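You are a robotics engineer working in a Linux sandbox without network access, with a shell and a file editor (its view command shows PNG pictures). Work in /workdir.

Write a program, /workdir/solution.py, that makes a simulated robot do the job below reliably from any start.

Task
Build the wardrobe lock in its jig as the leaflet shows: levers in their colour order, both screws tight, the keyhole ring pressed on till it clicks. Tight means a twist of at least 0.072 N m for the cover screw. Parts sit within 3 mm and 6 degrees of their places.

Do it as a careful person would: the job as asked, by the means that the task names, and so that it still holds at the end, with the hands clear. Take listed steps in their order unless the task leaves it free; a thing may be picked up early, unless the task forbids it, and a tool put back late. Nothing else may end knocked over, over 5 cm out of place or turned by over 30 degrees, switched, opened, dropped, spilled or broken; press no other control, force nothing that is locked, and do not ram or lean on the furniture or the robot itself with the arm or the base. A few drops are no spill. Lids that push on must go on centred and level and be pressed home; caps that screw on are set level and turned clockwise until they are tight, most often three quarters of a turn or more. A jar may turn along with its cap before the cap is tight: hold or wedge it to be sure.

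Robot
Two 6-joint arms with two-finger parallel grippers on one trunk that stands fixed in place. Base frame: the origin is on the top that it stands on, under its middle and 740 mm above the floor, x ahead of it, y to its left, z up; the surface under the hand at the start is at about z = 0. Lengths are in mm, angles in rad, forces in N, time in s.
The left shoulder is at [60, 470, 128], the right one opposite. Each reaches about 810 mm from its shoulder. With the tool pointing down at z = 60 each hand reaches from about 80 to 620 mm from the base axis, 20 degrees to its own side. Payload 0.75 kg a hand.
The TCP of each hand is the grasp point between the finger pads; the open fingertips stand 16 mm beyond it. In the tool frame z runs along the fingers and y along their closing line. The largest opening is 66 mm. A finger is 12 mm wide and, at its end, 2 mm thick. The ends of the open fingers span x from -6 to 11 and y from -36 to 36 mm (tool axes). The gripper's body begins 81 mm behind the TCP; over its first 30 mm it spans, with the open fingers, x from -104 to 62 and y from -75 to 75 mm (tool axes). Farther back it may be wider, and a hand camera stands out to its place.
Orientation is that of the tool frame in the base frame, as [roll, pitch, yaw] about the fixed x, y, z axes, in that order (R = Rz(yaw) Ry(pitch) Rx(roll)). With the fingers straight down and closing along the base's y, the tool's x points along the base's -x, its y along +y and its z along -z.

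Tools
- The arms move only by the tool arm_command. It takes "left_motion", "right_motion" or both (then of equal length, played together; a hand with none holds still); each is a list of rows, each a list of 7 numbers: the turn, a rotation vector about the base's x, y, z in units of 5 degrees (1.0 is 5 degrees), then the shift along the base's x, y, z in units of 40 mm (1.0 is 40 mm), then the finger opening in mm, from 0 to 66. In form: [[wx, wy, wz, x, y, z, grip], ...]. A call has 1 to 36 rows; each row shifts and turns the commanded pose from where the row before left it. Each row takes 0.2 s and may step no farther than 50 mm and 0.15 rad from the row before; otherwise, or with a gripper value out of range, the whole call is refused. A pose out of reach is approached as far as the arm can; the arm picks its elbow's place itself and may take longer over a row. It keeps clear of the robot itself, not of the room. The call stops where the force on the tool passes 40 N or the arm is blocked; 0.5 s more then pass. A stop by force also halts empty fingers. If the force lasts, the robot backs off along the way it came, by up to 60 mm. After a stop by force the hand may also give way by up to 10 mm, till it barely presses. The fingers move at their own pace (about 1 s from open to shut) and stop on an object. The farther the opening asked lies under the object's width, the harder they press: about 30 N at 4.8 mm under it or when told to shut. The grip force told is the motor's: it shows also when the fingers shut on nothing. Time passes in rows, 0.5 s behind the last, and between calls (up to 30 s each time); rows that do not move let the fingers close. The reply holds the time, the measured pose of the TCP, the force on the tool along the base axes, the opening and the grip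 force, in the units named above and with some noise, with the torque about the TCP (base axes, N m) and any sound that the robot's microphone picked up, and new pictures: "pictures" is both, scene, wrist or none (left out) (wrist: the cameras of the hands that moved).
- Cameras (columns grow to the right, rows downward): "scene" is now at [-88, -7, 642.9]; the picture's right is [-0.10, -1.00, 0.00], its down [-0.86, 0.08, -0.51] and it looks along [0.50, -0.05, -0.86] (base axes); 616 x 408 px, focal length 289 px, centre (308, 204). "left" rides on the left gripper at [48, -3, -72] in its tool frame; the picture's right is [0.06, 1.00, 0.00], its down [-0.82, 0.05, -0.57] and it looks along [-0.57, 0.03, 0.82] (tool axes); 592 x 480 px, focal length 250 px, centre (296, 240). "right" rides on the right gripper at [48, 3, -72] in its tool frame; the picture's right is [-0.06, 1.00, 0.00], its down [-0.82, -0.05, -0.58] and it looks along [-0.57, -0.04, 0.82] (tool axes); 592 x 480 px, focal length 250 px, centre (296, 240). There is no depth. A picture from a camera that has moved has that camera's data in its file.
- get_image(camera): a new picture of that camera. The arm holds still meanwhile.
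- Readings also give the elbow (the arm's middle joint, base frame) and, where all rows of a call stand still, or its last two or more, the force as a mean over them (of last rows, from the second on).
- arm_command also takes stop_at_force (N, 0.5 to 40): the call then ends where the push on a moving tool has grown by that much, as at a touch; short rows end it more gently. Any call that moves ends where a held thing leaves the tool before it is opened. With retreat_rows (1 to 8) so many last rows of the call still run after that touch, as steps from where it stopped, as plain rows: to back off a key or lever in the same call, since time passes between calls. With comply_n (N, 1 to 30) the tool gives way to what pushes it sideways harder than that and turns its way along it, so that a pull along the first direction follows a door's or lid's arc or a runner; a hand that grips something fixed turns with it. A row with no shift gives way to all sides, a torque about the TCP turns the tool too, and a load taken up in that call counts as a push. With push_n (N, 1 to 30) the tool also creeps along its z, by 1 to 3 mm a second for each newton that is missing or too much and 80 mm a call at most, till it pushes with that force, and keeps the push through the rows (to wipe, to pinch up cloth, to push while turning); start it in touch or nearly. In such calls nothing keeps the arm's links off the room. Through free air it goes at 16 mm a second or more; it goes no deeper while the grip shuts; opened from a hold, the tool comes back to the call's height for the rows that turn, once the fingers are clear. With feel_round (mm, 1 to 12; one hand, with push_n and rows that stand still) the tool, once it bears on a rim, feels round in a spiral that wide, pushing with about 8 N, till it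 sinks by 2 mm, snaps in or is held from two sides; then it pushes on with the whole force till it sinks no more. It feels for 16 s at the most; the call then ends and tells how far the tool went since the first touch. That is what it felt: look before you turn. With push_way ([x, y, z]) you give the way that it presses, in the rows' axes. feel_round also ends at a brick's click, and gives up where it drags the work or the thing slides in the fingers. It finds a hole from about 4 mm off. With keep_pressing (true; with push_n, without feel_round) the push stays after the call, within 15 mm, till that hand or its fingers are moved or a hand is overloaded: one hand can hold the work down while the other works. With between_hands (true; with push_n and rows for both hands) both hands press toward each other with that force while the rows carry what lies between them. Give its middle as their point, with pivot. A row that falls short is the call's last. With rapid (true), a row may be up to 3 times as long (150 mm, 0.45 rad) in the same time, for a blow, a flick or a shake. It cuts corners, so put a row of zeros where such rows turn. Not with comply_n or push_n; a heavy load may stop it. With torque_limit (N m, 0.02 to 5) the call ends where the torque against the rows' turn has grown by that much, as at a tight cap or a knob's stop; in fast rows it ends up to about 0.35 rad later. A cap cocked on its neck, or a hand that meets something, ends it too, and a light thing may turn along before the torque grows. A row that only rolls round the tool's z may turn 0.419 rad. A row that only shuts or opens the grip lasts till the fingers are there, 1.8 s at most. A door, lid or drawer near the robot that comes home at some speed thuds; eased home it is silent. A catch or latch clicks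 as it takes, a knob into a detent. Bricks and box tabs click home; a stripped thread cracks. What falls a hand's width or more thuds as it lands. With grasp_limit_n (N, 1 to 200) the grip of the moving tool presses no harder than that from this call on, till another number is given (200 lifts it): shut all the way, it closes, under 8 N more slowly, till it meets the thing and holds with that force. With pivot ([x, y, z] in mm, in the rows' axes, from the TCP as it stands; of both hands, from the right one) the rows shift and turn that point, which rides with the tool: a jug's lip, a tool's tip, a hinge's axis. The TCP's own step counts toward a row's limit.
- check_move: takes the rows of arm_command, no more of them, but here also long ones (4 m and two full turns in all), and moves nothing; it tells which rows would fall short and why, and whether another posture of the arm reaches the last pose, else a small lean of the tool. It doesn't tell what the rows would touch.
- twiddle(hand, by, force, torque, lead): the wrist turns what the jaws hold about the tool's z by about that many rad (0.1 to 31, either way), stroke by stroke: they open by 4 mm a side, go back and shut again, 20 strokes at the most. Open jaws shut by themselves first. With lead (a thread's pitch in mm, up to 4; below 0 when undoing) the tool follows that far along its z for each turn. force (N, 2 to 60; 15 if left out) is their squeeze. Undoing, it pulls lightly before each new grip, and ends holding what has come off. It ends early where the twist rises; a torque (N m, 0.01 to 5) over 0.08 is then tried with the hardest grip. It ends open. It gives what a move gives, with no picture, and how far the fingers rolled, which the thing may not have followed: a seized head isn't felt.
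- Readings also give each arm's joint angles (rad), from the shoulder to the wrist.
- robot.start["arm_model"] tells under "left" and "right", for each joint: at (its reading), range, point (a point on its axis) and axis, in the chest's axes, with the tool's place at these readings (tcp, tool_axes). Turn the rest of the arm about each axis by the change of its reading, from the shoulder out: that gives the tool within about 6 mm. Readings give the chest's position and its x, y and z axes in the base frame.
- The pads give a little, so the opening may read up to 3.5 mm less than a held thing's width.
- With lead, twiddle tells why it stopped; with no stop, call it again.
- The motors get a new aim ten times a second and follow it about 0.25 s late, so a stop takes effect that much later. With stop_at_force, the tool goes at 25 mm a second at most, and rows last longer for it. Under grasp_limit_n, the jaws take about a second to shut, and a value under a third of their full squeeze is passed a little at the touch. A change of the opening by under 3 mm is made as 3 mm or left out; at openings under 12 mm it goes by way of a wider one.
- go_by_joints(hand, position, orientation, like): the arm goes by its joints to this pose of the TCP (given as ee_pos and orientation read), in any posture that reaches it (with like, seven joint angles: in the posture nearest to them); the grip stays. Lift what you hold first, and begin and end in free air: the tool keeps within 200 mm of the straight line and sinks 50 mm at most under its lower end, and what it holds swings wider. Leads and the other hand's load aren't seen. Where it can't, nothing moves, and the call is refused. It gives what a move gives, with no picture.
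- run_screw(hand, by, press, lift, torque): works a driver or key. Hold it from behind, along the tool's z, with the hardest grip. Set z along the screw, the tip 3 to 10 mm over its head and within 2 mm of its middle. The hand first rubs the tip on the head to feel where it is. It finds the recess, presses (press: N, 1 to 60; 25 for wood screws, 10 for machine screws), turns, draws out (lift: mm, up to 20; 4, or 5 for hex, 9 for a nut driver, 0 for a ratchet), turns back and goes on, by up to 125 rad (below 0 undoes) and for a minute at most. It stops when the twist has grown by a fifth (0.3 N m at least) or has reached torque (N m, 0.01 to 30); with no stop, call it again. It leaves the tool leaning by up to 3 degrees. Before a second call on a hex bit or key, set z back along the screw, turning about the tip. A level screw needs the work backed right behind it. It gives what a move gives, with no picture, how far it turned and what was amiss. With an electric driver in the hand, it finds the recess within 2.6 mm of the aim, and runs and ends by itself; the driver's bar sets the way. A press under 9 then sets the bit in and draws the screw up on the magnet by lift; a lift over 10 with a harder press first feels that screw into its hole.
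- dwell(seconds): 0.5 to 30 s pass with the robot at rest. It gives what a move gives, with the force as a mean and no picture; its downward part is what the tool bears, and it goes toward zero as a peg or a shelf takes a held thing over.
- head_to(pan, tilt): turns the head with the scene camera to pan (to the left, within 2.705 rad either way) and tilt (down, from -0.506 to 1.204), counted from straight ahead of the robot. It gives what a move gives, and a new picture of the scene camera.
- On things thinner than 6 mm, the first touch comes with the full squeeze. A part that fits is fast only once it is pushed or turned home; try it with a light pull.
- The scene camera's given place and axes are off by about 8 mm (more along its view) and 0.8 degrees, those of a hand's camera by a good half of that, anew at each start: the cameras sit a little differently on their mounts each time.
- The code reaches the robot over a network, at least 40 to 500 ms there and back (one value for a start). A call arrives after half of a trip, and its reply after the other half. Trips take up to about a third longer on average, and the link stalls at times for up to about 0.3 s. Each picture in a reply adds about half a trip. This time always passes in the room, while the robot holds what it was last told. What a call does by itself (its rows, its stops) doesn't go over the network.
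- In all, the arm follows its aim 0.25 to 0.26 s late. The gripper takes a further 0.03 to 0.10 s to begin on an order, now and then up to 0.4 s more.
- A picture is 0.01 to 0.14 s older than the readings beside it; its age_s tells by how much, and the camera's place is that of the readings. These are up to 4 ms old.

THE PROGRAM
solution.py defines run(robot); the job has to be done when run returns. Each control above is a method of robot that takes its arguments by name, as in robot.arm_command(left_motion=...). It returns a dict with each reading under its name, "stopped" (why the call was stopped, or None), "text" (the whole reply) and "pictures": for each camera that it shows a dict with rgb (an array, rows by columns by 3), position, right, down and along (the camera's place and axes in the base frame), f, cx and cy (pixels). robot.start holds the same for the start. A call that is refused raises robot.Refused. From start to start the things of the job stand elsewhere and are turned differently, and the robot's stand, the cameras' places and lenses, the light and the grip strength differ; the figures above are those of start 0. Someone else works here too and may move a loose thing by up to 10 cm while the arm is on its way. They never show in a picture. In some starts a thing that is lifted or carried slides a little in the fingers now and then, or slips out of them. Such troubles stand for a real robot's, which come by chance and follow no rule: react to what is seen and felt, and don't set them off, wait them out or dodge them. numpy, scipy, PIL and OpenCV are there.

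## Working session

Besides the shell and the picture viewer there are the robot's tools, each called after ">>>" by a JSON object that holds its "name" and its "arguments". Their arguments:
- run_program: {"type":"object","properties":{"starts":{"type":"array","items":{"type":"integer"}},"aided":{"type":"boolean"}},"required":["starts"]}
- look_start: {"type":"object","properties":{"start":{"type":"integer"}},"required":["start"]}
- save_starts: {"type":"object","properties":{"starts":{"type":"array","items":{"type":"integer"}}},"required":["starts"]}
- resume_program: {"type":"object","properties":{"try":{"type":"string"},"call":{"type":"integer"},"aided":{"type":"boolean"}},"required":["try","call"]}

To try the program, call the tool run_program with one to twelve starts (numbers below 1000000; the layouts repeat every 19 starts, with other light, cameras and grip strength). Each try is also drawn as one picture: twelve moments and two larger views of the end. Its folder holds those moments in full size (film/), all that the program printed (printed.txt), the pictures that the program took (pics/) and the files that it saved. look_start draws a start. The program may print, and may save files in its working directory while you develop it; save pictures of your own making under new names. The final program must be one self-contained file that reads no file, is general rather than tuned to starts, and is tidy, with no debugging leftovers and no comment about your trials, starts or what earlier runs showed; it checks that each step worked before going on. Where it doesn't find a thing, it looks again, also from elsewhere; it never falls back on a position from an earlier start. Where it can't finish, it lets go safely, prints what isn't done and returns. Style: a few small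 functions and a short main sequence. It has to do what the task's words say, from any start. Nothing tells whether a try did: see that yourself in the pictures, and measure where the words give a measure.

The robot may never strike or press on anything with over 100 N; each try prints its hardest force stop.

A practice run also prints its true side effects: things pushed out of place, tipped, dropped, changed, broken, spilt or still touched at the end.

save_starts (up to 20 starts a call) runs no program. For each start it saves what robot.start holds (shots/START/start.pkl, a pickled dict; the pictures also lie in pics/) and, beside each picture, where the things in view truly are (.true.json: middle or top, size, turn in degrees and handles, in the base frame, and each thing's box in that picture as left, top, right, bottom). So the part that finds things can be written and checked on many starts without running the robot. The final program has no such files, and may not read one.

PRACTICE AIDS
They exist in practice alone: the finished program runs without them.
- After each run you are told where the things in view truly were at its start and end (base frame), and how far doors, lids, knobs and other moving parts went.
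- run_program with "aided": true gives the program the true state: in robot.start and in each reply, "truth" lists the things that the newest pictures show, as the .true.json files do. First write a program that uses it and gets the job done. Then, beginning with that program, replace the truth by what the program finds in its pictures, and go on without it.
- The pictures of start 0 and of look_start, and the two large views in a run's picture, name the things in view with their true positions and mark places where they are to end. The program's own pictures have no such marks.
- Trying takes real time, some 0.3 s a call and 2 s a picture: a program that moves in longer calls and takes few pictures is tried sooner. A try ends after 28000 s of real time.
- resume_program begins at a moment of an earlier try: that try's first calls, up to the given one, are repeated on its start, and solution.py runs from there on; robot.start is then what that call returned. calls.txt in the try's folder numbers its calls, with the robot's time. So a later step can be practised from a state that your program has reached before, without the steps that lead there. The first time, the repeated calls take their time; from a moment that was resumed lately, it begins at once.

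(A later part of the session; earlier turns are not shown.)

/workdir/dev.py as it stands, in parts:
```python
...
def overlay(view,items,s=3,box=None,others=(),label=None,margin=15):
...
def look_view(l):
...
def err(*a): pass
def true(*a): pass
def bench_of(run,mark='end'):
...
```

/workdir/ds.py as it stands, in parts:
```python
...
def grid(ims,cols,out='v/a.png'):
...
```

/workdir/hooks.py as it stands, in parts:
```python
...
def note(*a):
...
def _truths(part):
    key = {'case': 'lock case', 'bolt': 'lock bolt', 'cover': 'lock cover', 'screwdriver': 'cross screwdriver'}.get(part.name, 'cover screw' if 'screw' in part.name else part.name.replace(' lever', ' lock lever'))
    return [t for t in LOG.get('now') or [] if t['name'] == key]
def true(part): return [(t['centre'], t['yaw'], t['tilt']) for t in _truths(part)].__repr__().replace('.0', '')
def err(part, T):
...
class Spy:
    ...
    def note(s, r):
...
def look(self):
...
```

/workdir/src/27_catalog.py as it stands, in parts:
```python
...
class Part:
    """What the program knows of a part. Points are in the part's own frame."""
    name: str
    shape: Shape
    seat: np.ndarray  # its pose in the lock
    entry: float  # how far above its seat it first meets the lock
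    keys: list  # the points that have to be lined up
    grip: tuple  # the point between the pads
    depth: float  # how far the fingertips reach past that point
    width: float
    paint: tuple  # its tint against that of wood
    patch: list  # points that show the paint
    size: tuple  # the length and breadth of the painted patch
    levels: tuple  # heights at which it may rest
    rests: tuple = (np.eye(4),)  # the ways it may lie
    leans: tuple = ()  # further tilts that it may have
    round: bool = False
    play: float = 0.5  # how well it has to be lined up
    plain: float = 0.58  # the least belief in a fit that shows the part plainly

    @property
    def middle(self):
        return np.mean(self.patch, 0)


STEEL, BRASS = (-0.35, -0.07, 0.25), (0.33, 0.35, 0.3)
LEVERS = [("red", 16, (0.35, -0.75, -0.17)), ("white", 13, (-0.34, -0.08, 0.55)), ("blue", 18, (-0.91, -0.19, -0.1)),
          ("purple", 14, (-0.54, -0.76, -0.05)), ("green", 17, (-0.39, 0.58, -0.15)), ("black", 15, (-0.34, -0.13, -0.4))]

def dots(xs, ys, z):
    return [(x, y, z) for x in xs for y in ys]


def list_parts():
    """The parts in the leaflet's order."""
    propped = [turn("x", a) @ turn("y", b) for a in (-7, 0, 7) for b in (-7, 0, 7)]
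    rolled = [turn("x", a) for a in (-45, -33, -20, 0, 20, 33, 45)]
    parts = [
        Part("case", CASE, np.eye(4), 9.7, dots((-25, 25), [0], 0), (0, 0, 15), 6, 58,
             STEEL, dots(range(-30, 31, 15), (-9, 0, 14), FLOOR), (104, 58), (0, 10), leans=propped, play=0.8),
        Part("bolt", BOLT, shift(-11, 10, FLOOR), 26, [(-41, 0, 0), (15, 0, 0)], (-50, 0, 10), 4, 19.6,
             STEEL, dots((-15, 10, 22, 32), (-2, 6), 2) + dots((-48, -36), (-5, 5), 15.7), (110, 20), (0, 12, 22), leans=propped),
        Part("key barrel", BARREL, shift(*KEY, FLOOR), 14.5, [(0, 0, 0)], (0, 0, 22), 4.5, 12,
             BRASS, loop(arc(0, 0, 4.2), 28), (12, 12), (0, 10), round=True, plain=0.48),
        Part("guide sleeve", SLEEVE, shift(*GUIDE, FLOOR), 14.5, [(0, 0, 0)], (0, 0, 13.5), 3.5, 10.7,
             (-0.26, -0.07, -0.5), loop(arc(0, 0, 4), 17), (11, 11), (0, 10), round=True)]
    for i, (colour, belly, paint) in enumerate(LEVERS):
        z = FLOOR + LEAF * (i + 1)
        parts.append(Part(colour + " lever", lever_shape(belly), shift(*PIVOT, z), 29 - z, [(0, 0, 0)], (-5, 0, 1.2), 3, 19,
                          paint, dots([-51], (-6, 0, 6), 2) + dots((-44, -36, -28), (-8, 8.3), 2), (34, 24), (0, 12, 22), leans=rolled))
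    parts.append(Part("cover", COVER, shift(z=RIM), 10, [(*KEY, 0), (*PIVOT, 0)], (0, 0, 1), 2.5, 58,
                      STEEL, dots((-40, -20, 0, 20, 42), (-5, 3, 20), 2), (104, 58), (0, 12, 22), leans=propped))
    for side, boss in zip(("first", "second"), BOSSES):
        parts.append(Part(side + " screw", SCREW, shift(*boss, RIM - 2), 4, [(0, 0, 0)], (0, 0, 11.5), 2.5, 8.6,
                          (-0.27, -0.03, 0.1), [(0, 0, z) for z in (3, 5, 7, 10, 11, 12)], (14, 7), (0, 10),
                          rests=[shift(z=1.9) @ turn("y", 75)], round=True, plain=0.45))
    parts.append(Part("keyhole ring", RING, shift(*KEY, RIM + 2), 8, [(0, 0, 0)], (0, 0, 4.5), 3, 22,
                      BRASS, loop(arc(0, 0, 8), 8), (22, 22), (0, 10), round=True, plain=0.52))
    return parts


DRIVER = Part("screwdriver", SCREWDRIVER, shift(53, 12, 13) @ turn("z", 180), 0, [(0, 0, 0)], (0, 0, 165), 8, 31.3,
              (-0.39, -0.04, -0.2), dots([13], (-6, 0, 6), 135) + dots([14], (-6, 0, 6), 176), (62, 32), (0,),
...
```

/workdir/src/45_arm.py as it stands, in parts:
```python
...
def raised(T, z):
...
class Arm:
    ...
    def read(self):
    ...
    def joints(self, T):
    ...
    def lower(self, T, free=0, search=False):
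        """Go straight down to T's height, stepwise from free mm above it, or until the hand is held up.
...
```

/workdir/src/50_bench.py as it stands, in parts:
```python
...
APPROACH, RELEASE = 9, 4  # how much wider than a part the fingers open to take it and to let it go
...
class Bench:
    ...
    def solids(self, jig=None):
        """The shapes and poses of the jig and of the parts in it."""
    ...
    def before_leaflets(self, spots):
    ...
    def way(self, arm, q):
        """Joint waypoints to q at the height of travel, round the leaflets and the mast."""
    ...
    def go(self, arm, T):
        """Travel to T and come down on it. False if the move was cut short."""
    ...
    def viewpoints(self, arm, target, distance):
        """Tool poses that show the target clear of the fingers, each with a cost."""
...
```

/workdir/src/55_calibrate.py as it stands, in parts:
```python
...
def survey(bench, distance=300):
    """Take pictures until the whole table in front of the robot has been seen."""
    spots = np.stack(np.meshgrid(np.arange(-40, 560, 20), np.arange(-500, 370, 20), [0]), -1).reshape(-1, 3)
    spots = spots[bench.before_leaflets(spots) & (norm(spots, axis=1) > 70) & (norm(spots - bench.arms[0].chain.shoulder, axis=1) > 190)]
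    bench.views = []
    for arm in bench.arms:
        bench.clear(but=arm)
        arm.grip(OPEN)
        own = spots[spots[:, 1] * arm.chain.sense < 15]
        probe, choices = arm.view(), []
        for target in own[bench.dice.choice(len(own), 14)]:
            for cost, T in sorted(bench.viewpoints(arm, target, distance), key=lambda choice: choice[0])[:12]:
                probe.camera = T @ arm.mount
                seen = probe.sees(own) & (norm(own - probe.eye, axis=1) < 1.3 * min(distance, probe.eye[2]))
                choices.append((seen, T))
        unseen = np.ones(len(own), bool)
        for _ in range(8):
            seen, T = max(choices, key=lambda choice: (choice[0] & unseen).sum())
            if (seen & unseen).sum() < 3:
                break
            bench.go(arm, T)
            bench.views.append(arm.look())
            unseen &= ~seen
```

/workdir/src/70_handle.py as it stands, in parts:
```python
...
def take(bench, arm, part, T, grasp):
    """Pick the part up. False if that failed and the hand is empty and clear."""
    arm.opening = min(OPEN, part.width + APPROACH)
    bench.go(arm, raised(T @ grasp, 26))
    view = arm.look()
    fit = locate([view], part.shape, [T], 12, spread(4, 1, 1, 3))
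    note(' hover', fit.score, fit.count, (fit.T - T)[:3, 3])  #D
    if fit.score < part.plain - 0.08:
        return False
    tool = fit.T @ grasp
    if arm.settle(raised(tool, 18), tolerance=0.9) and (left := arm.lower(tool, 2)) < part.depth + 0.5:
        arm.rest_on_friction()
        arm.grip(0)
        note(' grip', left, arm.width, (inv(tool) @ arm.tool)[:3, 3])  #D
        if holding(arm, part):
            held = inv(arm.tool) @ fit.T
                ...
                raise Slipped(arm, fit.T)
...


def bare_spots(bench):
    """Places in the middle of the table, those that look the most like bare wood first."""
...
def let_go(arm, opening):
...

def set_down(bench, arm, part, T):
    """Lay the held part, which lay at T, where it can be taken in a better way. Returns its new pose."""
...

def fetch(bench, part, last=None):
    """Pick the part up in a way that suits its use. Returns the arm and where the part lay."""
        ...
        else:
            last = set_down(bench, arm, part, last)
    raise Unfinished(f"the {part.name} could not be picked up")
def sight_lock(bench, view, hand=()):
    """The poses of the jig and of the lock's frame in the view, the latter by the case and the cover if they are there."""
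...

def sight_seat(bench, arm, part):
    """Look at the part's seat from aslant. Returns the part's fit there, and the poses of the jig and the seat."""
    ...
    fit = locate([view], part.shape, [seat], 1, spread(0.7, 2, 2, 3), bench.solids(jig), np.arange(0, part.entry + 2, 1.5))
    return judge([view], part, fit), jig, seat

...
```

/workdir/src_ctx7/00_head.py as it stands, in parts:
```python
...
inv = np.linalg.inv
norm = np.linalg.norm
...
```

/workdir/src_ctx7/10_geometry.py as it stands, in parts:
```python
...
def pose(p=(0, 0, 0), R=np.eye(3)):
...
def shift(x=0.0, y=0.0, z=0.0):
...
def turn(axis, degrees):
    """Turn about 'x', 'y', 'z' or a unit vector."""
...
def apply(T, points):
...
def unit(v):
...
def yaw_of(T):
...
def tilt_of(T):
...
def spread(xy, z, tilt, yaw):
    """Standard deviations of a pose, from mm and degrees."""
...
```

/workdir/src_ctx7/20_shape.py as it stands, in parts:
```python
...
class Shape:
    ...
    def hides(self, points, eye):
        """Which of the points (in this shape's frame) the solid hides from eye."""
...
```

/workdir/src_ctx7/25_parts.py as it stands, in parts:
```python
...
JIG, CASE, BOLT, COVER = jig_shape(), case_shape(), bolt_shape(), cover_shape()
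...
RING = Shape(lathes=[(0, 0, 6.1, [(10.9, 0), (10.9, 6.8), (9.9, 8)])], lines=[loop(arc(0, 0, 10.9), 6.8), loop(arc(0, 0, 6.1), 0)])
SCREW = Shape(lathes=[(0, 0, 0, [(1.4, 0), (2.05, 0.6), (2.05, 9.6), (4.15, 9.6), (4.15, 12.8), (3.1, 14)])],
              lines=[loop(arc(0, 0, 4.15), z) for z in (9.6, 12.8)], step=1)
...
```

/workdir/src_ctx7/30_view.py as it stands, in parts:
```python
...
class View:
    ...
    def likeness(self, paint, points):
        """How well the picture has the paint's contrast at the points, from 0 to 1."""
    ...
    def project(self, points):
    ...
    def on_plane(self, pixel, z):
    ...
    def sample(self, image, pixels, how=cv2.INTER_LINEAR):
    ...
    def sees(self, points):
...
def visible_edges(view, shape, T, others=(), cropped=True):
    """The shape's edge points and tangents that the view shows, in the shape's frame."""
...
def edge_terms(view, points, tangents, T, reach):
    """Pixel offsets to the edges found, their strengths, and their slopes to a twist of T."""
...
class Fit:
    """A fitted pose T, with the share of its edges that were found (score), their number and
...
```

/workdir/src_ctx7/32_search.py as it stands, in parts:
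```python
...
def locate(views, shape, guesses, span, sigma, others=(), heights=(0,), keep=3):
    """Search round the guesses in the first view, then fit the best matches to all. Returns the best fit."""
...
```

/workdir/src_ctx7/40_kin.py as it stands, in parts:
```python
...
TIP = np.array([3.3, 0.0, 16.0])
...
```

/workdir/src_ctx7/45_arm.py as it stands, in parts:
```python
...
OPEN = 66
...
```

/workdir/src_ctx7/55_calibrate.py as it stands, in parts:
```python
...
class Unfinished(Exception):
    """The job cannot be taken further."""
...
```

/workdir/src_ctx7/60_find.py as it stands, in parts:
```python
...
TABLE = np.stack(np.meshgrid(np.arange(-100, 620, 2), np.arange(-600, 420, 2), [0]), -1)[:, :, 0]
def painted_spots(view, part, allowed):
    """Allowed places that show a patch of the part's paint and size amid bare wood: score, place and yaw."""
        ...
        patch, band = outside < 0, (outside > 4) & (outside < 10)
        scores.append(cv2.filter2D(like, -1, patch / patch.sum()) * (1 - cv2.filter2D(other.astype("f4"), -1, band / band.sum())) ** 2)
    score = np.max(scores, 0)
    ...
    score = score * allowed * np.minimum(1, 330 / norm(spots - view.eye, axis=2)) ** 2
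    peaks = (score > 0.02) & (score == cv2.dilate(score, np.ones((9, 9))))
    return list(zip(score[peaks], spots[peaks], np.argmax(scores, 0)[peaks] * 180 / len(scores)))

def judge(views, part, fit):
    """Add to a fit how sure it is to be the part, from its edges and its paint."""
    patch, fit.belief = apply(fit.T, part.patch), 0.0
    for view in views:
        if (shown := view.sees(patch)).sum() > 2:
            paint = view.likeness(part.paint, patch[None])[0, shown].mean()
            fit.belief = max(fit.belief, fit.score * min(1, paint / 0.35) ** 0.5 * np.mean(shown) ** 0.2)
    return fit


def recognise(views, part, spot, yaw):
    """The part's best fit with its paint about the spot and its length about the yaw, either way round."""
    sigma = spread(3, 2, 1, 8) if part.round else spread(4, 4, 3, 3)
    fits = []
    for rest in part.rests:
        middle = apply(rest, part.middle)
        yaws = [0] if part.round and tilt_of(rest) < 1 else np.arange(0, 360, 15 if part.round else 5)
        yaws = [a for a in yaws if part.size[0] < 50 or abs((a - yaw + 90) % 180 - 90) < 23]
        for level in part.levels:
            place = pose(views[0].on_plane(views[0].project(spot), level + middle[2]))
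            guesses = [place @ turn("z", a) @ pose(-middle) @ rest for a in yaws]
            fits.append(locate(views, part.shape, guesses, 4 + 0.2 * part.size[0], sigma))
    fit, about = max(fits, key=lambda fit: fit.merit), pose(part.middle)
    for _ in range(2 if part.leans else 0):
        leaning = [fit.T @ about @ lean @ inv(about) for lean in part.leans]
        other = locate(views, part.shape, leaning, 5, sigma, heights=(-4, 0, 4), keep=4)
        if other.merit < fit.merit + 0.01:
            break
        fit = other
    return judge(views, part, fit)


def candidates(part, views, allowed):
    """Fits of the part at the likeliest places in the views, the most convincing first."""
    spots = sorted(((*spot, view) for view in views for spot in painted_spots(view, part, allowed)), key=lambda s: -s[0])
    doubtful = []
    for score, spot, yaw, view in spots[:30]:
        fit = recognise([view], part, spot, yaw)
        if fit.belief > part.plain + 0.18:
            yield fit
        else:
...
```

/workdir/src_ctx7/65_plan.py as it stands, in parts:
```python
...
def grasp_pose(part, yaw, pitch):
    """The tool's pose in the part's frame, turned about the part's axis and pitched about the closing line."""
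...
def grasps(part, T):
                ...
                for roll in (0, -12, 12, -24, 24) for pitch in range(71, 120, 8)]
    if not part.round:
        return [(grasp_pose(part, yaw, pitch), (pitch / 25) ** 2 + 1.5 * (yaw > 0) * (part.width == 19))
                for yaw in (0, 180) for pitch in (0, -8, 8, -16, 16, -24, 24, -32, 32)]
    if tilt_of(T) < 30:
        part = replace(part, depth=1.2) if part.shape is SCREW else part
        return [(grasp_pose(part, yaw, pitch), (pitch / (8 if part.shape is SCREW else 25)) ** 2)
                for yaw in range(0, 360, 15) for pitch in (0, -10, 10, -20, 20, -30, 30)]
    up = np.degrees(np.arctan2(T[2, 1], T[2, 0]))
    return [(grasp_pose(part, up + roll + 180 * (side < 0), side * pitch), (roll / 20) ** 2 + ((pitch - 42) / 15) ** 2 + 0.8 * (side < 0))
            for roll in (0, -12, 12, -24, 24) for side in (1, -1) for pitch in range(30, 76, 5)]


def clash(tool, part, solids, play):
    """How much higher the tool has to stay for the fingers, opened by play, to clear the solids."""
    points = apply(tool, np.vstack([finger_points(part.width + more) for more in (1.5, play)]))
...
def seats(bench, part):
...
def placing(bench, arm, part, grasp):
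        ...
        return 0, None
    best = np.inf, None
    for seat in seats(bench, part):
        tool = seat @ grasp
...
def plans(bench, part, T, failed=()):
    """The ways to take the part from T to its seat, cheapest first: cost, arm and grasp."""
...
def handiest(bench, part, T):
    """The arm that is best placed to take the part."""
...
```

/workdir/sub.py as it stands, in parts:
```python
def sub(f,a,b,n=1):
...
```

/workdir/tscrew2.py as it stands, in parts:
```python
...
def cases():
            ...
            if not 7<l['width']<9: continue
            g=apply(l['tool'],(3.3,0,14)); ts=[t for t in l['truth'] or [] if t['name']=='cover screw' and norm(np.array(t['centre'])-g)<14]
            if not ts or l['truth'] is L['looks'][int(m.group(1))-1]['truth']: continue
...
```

```bash
cd /workdir && python - <<'EOF'
from sub import sub
s=open('src/60_find.py').read()
a=s.index('def judge(')
s=s[:a]+'''def judge(views, part, fit):
    """Add to a fit how sure it is to be the part, from its edges and its paint."""
    patch, fit.belief = apply(fit.T, part.patch), 0.0
    for view in views:
        if (shown := view.sees(patch)).sum() > 2:
            paint = view.likeness(part.paint, patch[None])[0, shown].mean()
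            tint = np.median(view.sample(view.contrast, view.project(patch[None]))[0, shown], 0)
            nearest = min(LEVERS, key=lambda lever: norm((tint - lever[2]) * (1, 1, 0.6)))[0]
            if "lever" not in part.name or nearest in part.name:
                fit.belief = max(fit.belief, fit.score * min(1, paint / 0.35, fit.count / 40) ** 0.5 * np.mean(shown) ** 0.2)
    return fit


def recognise(views, part, spot, yaw):
    """The part's best fit with its paint about the spot and its length about the yaw, either way round."""
    sigma = spread(3, 2, 1, 8) if part.round and not part.fallen else spread(4, 4, 3, 3)
    large, fits = part.size[0] > 50, []
    span = 60 if large and part.fallen else 4 + 0.2 * part.size[0] + 8 * part.fallen
    for rest in part.rests:
        middle = apply(rest, part.middle)
        yaws = [0] if part.round and abs(rest[2, 2]) > 0.999 else np.arange(0, 360, 15 if part.round else 5)
        yaws = [a for a in yaws if part.fallen or not large or abs((a - yaw + 90) % 180 - 90) < 23]
        for level in part.levels:
            place = pose(views[0].on_plane(views[0].project(spot), level + middle[2]))
            guesses = [place @ turn("z", a) @ pose(-middle) @ rest for a in yaws]
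            fits.append(locate(views, part.shape, guesses, span, sigma))

    def leant(fit):
        about = pose(part.middle)
        while part.leans:
            other = locate(views, part.shape, [fit.T @ about @ lean @ inv(about) for lean in part.leans], 5, sigma, (), (-4, 0, 4), 4)
            if other.merit < fit.merit + 0.01:
                break
            fit = other
        return judge(views, part, fit)
    return max(map(leant, sorted(fits, key=lambda fit: -fit.merit)[:1 + 4 * part.fallen]), key=lambda fit: fit.belief * fit.merit)


def candidates(part, views, allowed):
    """Fits of the part at the likeliest places in the views, the most convincing first."""
    spots = sorted(((*spot, view) for view in views for spot in painted_spots(view, part, allowed)), key=lambda s: -s[0])
    doubtful = []
    for score, spot, yaw, view in spots[:30]:
        fit = recognise([view], part, spot, yaw)
        if fit.belief > part.plain + 0.18:
            yield fit
        else:
            doubtful.append((fit.belief ** 3 * score, fit))
    yield from (fit for _, fit in sorted(doubtful, key=lambda pair: -pair[0]))


def look_at(bench, arm, spot, distance=150, count=2):
    """Views of the spot, from above and then from aside."""
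    choices, views = list(bench.viewpoints(arm, spot, distance)), []
    arm.opening = OPEN

    def cost(choice):
        ray = unit(apply(choice[1], arm.mount[:3, 3]) - spot)
        apart = min([norm(ray - unit(view.eye - spot)) for view in views] + [0.55])
        return choice[0] - 4 * apart + 0.1 * norm(arm.joints(choice[1]) - arm.aim)
    while choices and len(views) < count:
        bench.go(arm, min(choices, key=cost)[1])
        views.append(arm.look())
    return views


def without_lock(bench, view):
    """Mask the edges of the jig and of what is built in it."""
    solids, view.fields = bench.solids(sight_lock(bench, view)[0]), {}
    for shape, T in solids:
        points, tangents = visible_edges(view, shape, T, solids, cropped=False)
        ends = [view.project(apply(T, points + k * shape.step * tangents)) for k in (-0.5, 0.5)]
        cv2.polylines(view.free, np.int32(np.stack(ends, 1).round()), False, 0, 3)
    return view


def inspect(bench, arm, part, spot, allowed, fallen):
    """Look closely at the spot. Returns the part's best fit about there."""
    views, best = look_at(bench, arm, spot), judge([], part, Fit(pose(spot)))
    views = [without_lock(bench, view) for view in views] if fallen else views
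    near = allowed & (norm((TABLE - spot)[..., :2], axis=2) < 45 + 25 * fallen)
    spots = sorted(painted_spots(views[0], part, near), key=lambda s: -s[0])[:3] if views else []
    for kind in [part] + [tumbled(part)] * fallen:
        for score, place, yaw in spots:
            if score > 0.5 * spots[0][0] and best.belief < part.plain + 0.18:
                best = max(best, recognise(views, kind, place, yaw), key=lambda fit: fit.belief)
    note('inspect', part.name, fallen, best.belief, 'tilt', tilt_of(best.T), err(part, best.T), true(part) * fallen)  #D
    return best


def open_table(bench, with_jig=False):
    """The cells of the table where loose things may lie."""
    on_jig = (np.abs(apply(inv(bench.jig), TABLE))[..., :2] < (91, 53)).all(2)
    on_stand = norm((TABLE - bench.arms[0].chain.shoulder)[..., :2], axis=2) < 110
    return bench.before_leaflets(TABLE) & (norm(TABLE, axis=2) > 55) & (~on_jig | with_jig) & ~on_stand


def find(bench, part, last=None):
    """The pose of a loose part. It is sought where it last was or in the survey, then in new surveys."""
    fallen = last is not None
    allowed, views = open_table(bench, fallen), bench.views
    if fallen:
        arm, spot = handiest(bench, part, last), np.minimum(apply(last, part.middle), (1e4, 1e4, 20))
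        if (fit := inspect(bench, arm, part, spot, allowed, fallen)).belief > part.plain:
            return fit.T
        views = look_at(bench, arm, spot, 270)
    for attempt in range(4):
        if attempt:
            views = survey(bench, 330 - 30 * attempt)
        tried = []
        for guess in candidates(part, [without_lock(bench, view) for view in views] if fallen else views, allowed):
            spot = apply(guess.T, part.middle)
            if all(norm(spot - other) > 25 for other in tried):
                tried.append(spot)
                if (fit := inspect(bench, handiest(bench, part, guess.T), part, spot, allowed, fallen)).belief > part.plain:
                    return fit.T
            if len(tried) > attempt + 1:
                break
    raise Unfinished(f"the {part.name} was not found")
'''
open('src/60_find.py','w').write(s)
sub('src/60_find.py','* (1 - cv2.filter2D(other.astype("f4"), -1, band / band.sum())) ** 2)','* (1 - 0.8 * cv2.filter2D(other.astype("f4"), -1, band / band.sum())) ** 2)')
sub('src/60_find.py','peaks = (score > 0.02)','peaks = (score > 0.005)')
sub('src/55_calibrate.py','''            unseen &= ~seen
''','''            unseen &= ~seen
    return bench.views
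''')
sub('src/27_catalog.py','''shows the part plainly
''','''shows the part plainly
    fallen: bool = False
''')
sub('src/27_catalog.py','(-0.91, -0.19, -0.1)','(-0.87, -0.19, -0.05)')
sub('src/27_catalog.py','''DRIVER = Part(''','''def resting(part, R):
    """The pose of the part turned by R with its lowest point on the table."""
    return shift(z=-apply(R, part.shape.points)[:, 2].min()) @ R


def tumbled(part):
    """The part as it may lie after a fall."""
    if part is DRIVER:
        turns = [turn("y", a) for a in (-95, -87, -80)]
    elif part.round:
        turns = [turn("y", a) for a in {RING: (0, 30, 180), SCREW: (0, 40, 75, 180)}.get(part.shape, (0, 30, 60, 90, 120, 180))]
    else:
        turns = [turn("x", a) for a in (0, -22, 22, 180)] + [turn("y", a) for a in (-15, 15)]
        turns += [turn("x", a) for a in (-90, 90) if part.shape is BOLT]
    return replace(part, rests=[resting(part, R) for R in turns], levels=(0, 11, 22, 35), leans=PROPPED, fallen=True)


DRIVER = Part(''')
sub('src/27_catalog.py','''    propped = [turn("x", a) @ turn("y", b) for a in (-7, 0, 7) for b in (-7, 0, 7)]
''','')
sub('src/27_catalog.py','leans=propped','leans=PROPPED',5)
sub('src/27_catalog.py','''

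def dots(''','''PROPPED = [turn("x", a) @ turn("y", b) for a in (-7, 0, 7) for b in (-7, 0, 7)]


def dots(''')
s=open('src/65_plan.py').read()
a=s.index('    if not part.round:'); b=s.index('def clash')
s=s[:a]+'''    if not part.round:
        return [(pose(aside) @ grasp_pose(part, yaw, pitch), (pitch / 25) ** 2 + 1.5 * (yaw > 0) * (part.width == 19))
                for aside in [(0, 0, 0), *part.holds] for yaw in (0, 180) for pitch in (0, -8, 8, -16, 16, -24, 24, -32, 32)]
    if tilt_of(T) < 30:
        part = replace(part, depth=1.2) if part.shape is SCREW else part
        return [(grasp_pose(part, yaw, pitch), (pitch / 25) ** 2) for yaw in range(0, 360, 15) for pitch in (0, -10, 10, -20, 20, -30, 30)]
    if tilt_of(T) > 150:
        return [(grasp_pose(part, yaw, pitch), 0) for yaw in range(0, 360, 15) for pitch in (-150, 150)]
    up = np.degrees(np.arctan2(T[2, 1], T[2, 0]))
    return [(grasp_pose(part, up + roll + 180 * (side < 0), side * pitch), (roll / 20) ** 2 + min(4, ((pitch - 42) / 15) ** 2) + 0.8 * (side < 0))
            for roll in (0, -12, 12, -24, 24) for side in (1, -1) for pitch in range(30, 91, 5)]


'''+s[b:]
s=s.replace('''    best = np.inf, None
    for seat in seats(bench, part):''','''    best = np.inf, None
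    for seat in seats(bench, part) if norm(apply(grasp, TIP) - part.grip) < part.depth + 7 else ():''')
open('src/65_plan.py','w').write(s)
sub('src/27_catalog.py','''    round: bool''','''    holds: tuple = ()  # other places to grip it, from grip, that serve to move it out of a corner
    round: bool''')
sub('src/27_catalog.py','leans=PROPPED, play=0.8)','leans=PROPPED,\n             holds=dots((-25, 25), [0], 0), play=0.8)')
sub('src/27_catalog.py','(110, 20), (0, 12, 22), leans=PROPPED)','(110, 20), (0, 12, 22),\n             leans=PROPPED, holds=[(16, 0, 0), (36, 0, -7), (75, 0, -7)])')
sub('src/27_catalog.py','(0, 12, 22), leans=rolled)','(0, 12, 22),\n                          leans=rolled, holds=dots((-15, -44), [0], 0))')
sub('src/27_catalog.py','(104, 58), (0, 12, 22), leans=PROPPED)','(104, 58), (0, 12, 22),\n                      leans=PROPPED, holds=dots((-25, 25), [0], 0))')
s=open('src/70_handle.py').read()
a=s.index('def set_down('); b=s.index('def fetch')
s=s[:a]+'''def layings(part, held):
    """The ways to lay the held part on the table with the hand on top, each with a cost.

    A round part may also be let go aslant, to fall on its side.
    """
    for tilt, cost in [(0, 0)] * (part.shape is not SCREW) + [(tilt_of(part.rests[0]) or 90, 0), (125, 20)] * part.round:
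        turns = [turn("y", tilt) @ turn("z", spin) for spin in range(0, 360 if tilt else 1, 10)]
        R = min(turns, key=lambda R: (R @ inv(held))[2, 2])
        yield pose(-apply(R, part.middle) * (1, 1, 0)) @ resting(part, R), cost


def set_down(bench, arm, part):
    """Lay the held part where it can be taken in a better way. Returns its new pose."""
    def cost(choice):
        strain = bench.strain(arm, choice[0] @ inv(arm.held), 55)
        return choice[1] + strain + (min((plan[0] for plan in plans(bench, part, choice[0])), default=30) if strain < 3 else 50)
    choices = [(pose(spot) @ turn("z", yaw) @ lying, extra) for spot in bare_spots(bench)[:4]
               for lying, extra in layings(part, arm.held) for yaw in range(0, 360, 45)]
    place = min(choices, key=cost)[0]
    note(' relay', cost((place, 0)), place[:3, 3], tilt_of(place))  #D
    if not np.isfinite(cost((place, 0))):
        raise Unfinished(f"the {part.name} could not be turned the right way up")
    bench.go(arm, raised(place @ inv(arm.held), 25))
    arm.lower(place @ inv(arm.held), 4)
    let_go(arm, part.width + APPROACH)
    return place


'''+s[b:]
s=s.replace('set_down(bench, arm, part, last)','set_down(bench, arm, part)')
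s=s.replace('''def sight_seat(''','''def shows_through(view, shape, T, solids):
    """How plainly the view shows the solids' edges that the shape would hide at T."""
    found = [np.zeros(20)]
    for other, place in solids:
        points, tangents = visible_edges(view, other, place, solids)
        hidden = shape.hides(apply(inv(T) @ place, points), apply(inv(T), view.eye))
        if hidden.any():
            offset, strength, _ = edge_terms(view, points[hidden], tangents[hidden], place, 1)
            found.append(strength * np.exp(-0.5 * offset ** 2))
    return np.concatenate(found).mean()


def sight_seat(''')
s=s.replace('''    return judge([view], part, fit), jig, seat''','''    note('  through', shows_through(view, part.shape, fit.T, bench.solids(jig)))  #D
    if part.shape is COVER and shows_through(view, COVER, fit.T, bench.solids(jig)) > 0.45:
        fit.score = 0
    return judge([view], part, fit), jig, seat''')
s=s.replace("locate([view], part.shape, [T], 12, spread(4, 1, 1, 3))","locate([view], part.shape, [T], 12, spread(4, 1, 1, 3), bench.solids())")
open('src/70_handle.py','w').write(s)
EOF
./build.sh hooks.py
cat > t.py <<'EOF'
from dev import *
def fake(run,idx,name,spot):
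    b,L,P=bench_of(run); part=P[name]
    global look_at
    views=[look_view(L['looks'][i]) for i in idx]
    import dev; dev.look_at=lambda *a,**k: views
    t=time.time(); f=inspect(b,None,part,np.array(spot),open_table(b,True),True)
    print(name,f.belief,f.score,f.count,apply(f.T,part.middle),tilt_of(f.T),yaw_of(f.T),time.time()-t,[t for t in L['looks'][idx[0]]['truth'] if name.split()[0] in t['name']])
    for v in views: v.rgb=np.where(v.free[...,None]>0,v.rgb,v.rgb//2)
    return [overlay(v,[(part.shape,f.T)],420,margin=50) for v in views]
ims=fake('044_start7',(72,73),'blue lever',(260,-25,20))
grid(ims,2)
EOF
python t.py; grep again runs/044_start{3,18}/notes.txt
```

```text
1818 solution.py
runs/044_start3/notes.txt:214/52 again bolt 0.82 [ 0.2 -0.7  2.3]
runs/044_start3/notes.txt:411/97 again guide sleeve 0.82 [ 0.4 -1.3  0.9]
runs/044_start3/notes.txt:417/100 again guide sleeve 0.05 [ 90.8 -38.2   0. ]
runs/044_start3/notes.txt:480/121 again guide sleeve 0.00 [ 0.5 -0.7 20.2]
runs/044_start18/notes.txt:227/49 again bolt 0.68 [-1.8 -2.2  2.5]
runs/044_start18/notes.txt:310/63 again bolt 0.22 [ 9.2 33.8 -7.7]Traceback (most recent call last):
  File "/workdir/t.py", line 11, in <module>
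    ims=fake('044_start7',(72,73),'blue lever',(260,-25,20))
  File "/workdir/t.py", line 7, in fake
    t=time.time(); f=inspect(b,None,part,np.array(spot),open_table(b,True),True)
                     ~~~~~~~^^^^^^^^^^^^^^^^^^^^^^^^^^^^^^^^^^^^^^^^^^^^^^^^^^^^
  File "/workdir/src/60_find.py", line 115, in inspect
    note('inspect', part.name, fallen, best.belief, 'tilt', tilt_of(best.T), err(part, best.T), true(part) * fallen)  #D
                                                                                                ~~~~~~~~~~~^~~~~~~~
TypeError: unsupported operand type(s) for *: 'NoneType' and 'bool'
```

```bash
cd /workdir && sed -i 's/^def true(\*a): pass/def true(*a): return ""/' dev.py && cat > trec.py <<'EOF'
import dev
from dev import *
def fake(run,idx,name,spot=None,size=300):
    b,L,P=bench_of(run); part=P.get(name,DRIVER); names=list(P)
    if name in names: b.built={p:T for p,T in b.built.items() if names.index(p.name)<names.index(name)}
    views=[look_view(L['looks'][i]) for i in idx]
    dev.look_at=lambda *a,**k: views
    if spot is None: spot=views[0].on_plane(np.array([296,135.]),15)
    t=time.time(); f=inspect(b,None,part,np.array(spot),open_table(b,True),True)
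    key={'case': 'lock case', 'bolt': 'lock bolt', 'cover': 'lock cover', 'screwdriver': 'cross screwdriver'}.get(name, 'cover screw' if 'screw' in name else name.replace(' lever', ' lock lever'))
    p=part.shape.points
    print(run,idx,name,'%.2f %.2f %d'%(f.belief,f.score,f.count),apply(f.T,(p.min(0)+p.max(0))/2).round(),'%.0f %.0f | %.0fs'%(yaw_of(f.T),tilt_of(f.T),time.time()-t),str([(t['centre'],t['yaw'],t['tilt']) for t in L['looks'][idx[0]]['truth'] or [] if t['name']==key]).replace('.0',''))
    return [overlay(v,[(part.shape,f.T)],size,margin=40,label='%.2f'%f.belief) for v in views]
def go(a): return fake(*a)
def batch(cases,cols=4):
    from multiprocessing import Pool
    with Pool(2) as p: grid(sum(p.map(go,cases,1),[]),cols)
EOF
cat > t.py <<'EOF'
from trec import *
batch([('044_start7',(72,73),'blue lever'),('044_start3',(99,100),'guide sleeve'),('044_start3',(120,121),'guide sleeve'),('044_start18',(62,63),'bolt'),('042_start8',(27,28),'case')])
EOF
grep -l "316, 9, 25" runs/04*/notes.txt; export OMP_NUM_THREADS=1 OPENBLAS_NUM_THREADS=1; sed -i "s/042_start8/$(grep -l '316, 9, 25' runs/04*/notes.txt | cut -d/ -f2)/" t.py; python t.py
```

```text
runs/043_start15/notes.txt
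044_start7 (72, 73) blue lever 0.74 0.78 230 [260. -27.  25.] -99 2 | 86s [([258, -26, 24], -98, 0)]
043_start15 (27, 28) case 0.73 0.77 991 [320.   8.  26.] -91 25 | 52s [([316, 9, 25], -91, 25)]
044_start3 (99, 100) guide sleeve 0.53 0.53 63 [176. -67.  44.] -0 69 | 13s [([63, -68, 9], 87, 0)]
044_start3 (120, 121) guide sleeve 0.28 0.35 62 [260. -67.  20.] 180 179 | 10s [([247, 1, 24], 105, 0)]
044_start18 (62, 63) bolt 0.69 0.69 585 [262.  26.  34.] -92 14 | 126s [([263, 28, 34], -92, 15)]
```

View /workdir/v/a.png

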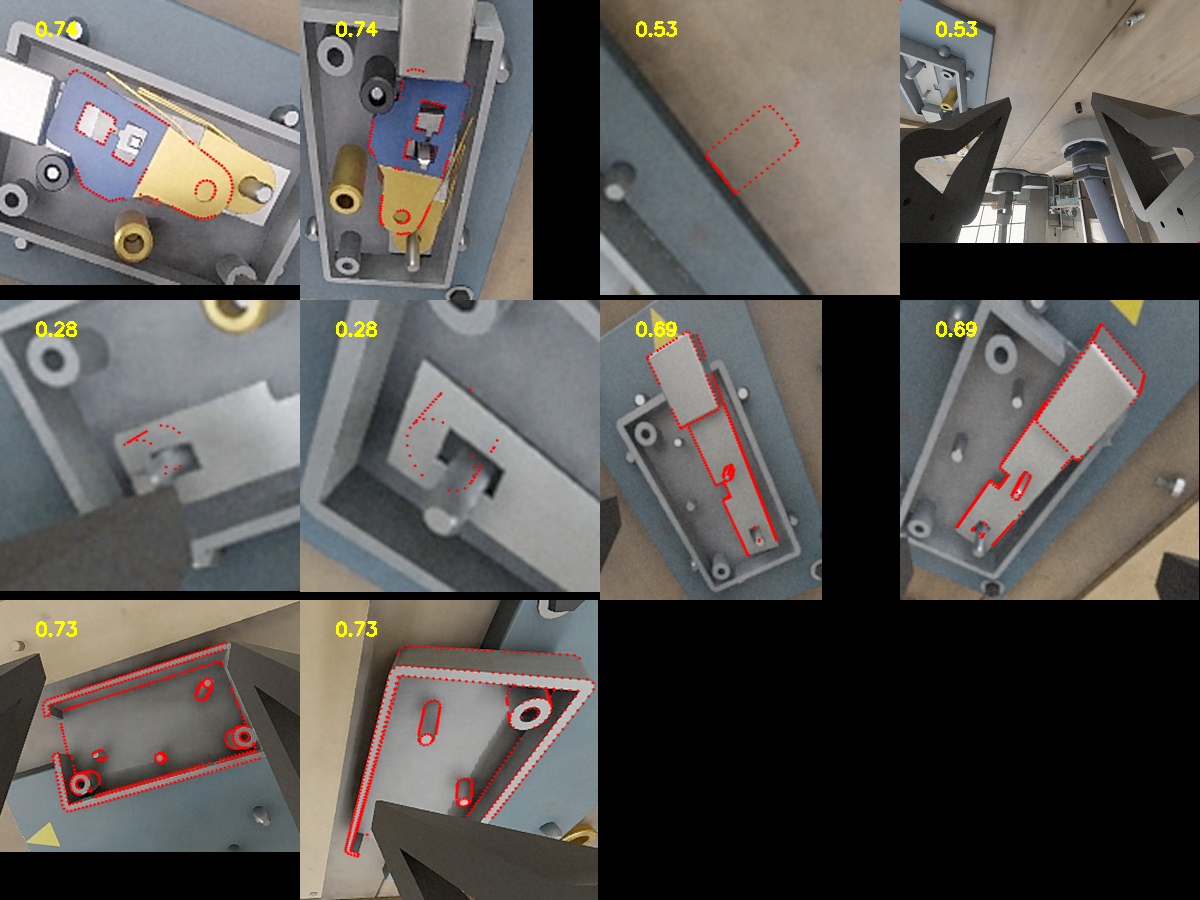

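```bash
cd /workdir && ls && wc -l src/*.py && cat build.sh n.sh && cat src/00_head.py src/10_geometry.py
```

```text
arm0.py
arm1.py
base0.py
build.sh
dev.py
ds.py
dump.py
exp.py
exp0.py
exp_reduced.py
fit_bolt.py
fit_case.py
fit_driver.py
fit_finger.py
fit_lever.py
fit_screw.py
gt.pkl
gt.py
hooks.py
kin0.py
last.sh
mont.py
n.sh
pics
plot.py
runs
shots
solution.py
src
src_ctx5
src_ctx6
src_ctx7
start0
sub.py
t.py
t2.py
tdriver.py
tints.pkl
tplan.py
trec.py
tscrew.py
tscrew2.py
up.py
v
   20 src/00_head.py
   47 src/10_geometry.py
  111 src/20_shape.py
   30 src/22_loft.py
   68 src/25_parts.py
   91 src/27_catalog.py
  165 src/30_view.py
   43 src/32_search.py
   56 src/35_fingers.py
   59 src/40_kin.py
  174 src/45_arm.py
  102 src/50_bench.py
  110 src/55_calibrate.py
  147 src/60_find.py
   72 src/65_plan.py
  240 src/70_handle.py
   53 src/80_driver.py
  128 src/85_fasten.py
   33 src/90_main.py
 1749 total
#!/bin/bash
# build.sh [extra files...]
cd /workdir; cat src/*.py "$@" > solution.py; python -c "import ast;ast.parse(open('/workdir/solution.py').read())"; wc -l solution.py
#!/bin/bash
# n.sh run from-pattern [exclude] [count]
awk "/$2/{f=1} f" runs/$1/notes.txt | grep -v "${3:-XXXX}" | sed 's/  */ /g; s/\[ /[/g; s/ \]/]/g; s/stopped in row.*the torque grew.*/TQ/; s/the force on the tool passed its limit at/FORCE/; s/(the readings are from.*//; s/approached as far as the arm can//' | cut -c1-170 | head -${4:-1000}
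"""Builds the six-lever wardrobe lock in its jig.

Every part is found by fitting its edges to the hand cameras' pictures. The jig is the
world's reference: seeing it calibrates each arm, and every part is steered onto its
seat by measuring the held part and the jig in the same picture.
Lengths are in mm. Poses are 4x4 matrices.
"""
from dataclasses import dataclass, replace
from functools import cached_property
from types import SimpleNamespace

import cv2
import numpy as np
from scipy.interpolate import PchipInterpolator
from scipy.optimize import least_squares
from scipy.spatial.transform import Rotation

inv = np.linalg.inv
norm = np.linalg.norm
rad = np.radians


# ---------------------------------------------------------------- poses

def pose(p=(0, 0, 0), R=np.eye(3)):
    T = np.eye(4)
    T[:3, :3], T[:3, 3] = R, p
    return T


def shift(x=0.0, y=0.0, z=0.0):
    return pose((x, y, z))


def turn(axis, degrees):
    """Turn about 'x', 'y', 'z' or a unit vector."""
    axis = np.eye(3)["xyz".index(axis)] if isinstance(axis, str) else np.asarray(axis)
    return pose(R=cv2.Rodrigues(axis * rad(degrees))[0])


def from_twist(x):
    return pose(x[:3], cv2.Rodrigues(np.array(x[3:], float))[0])


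def to_twist(T):
    return np.r_[T[:3, 3], Rotation.from_matrix(T[:3, :3]).as_rotvec()]


def apply(T, points):
    return np.asarray(points, float) @ T[:3, :3].T + T[:3, 3]


def unit(v):
    return v / np.maximum(norm(v, axis=-1, keepdims=True), 1e-9)


def yaw_of(T):
    return np.degrees(np.arctan2(T[1, 0], T[0, 0]))


def tilt_of(T):
    return np.degrees(np.arccos(np.clip(T[2, 2], -1, 1)))


def spread(xy, z, tilt, yaw):
    """Standard deviations of a pose, from mm and degrees."""
    return np.array([xy, xy, z, rad(tilt), rad(tilt), rad(yaw)])
```

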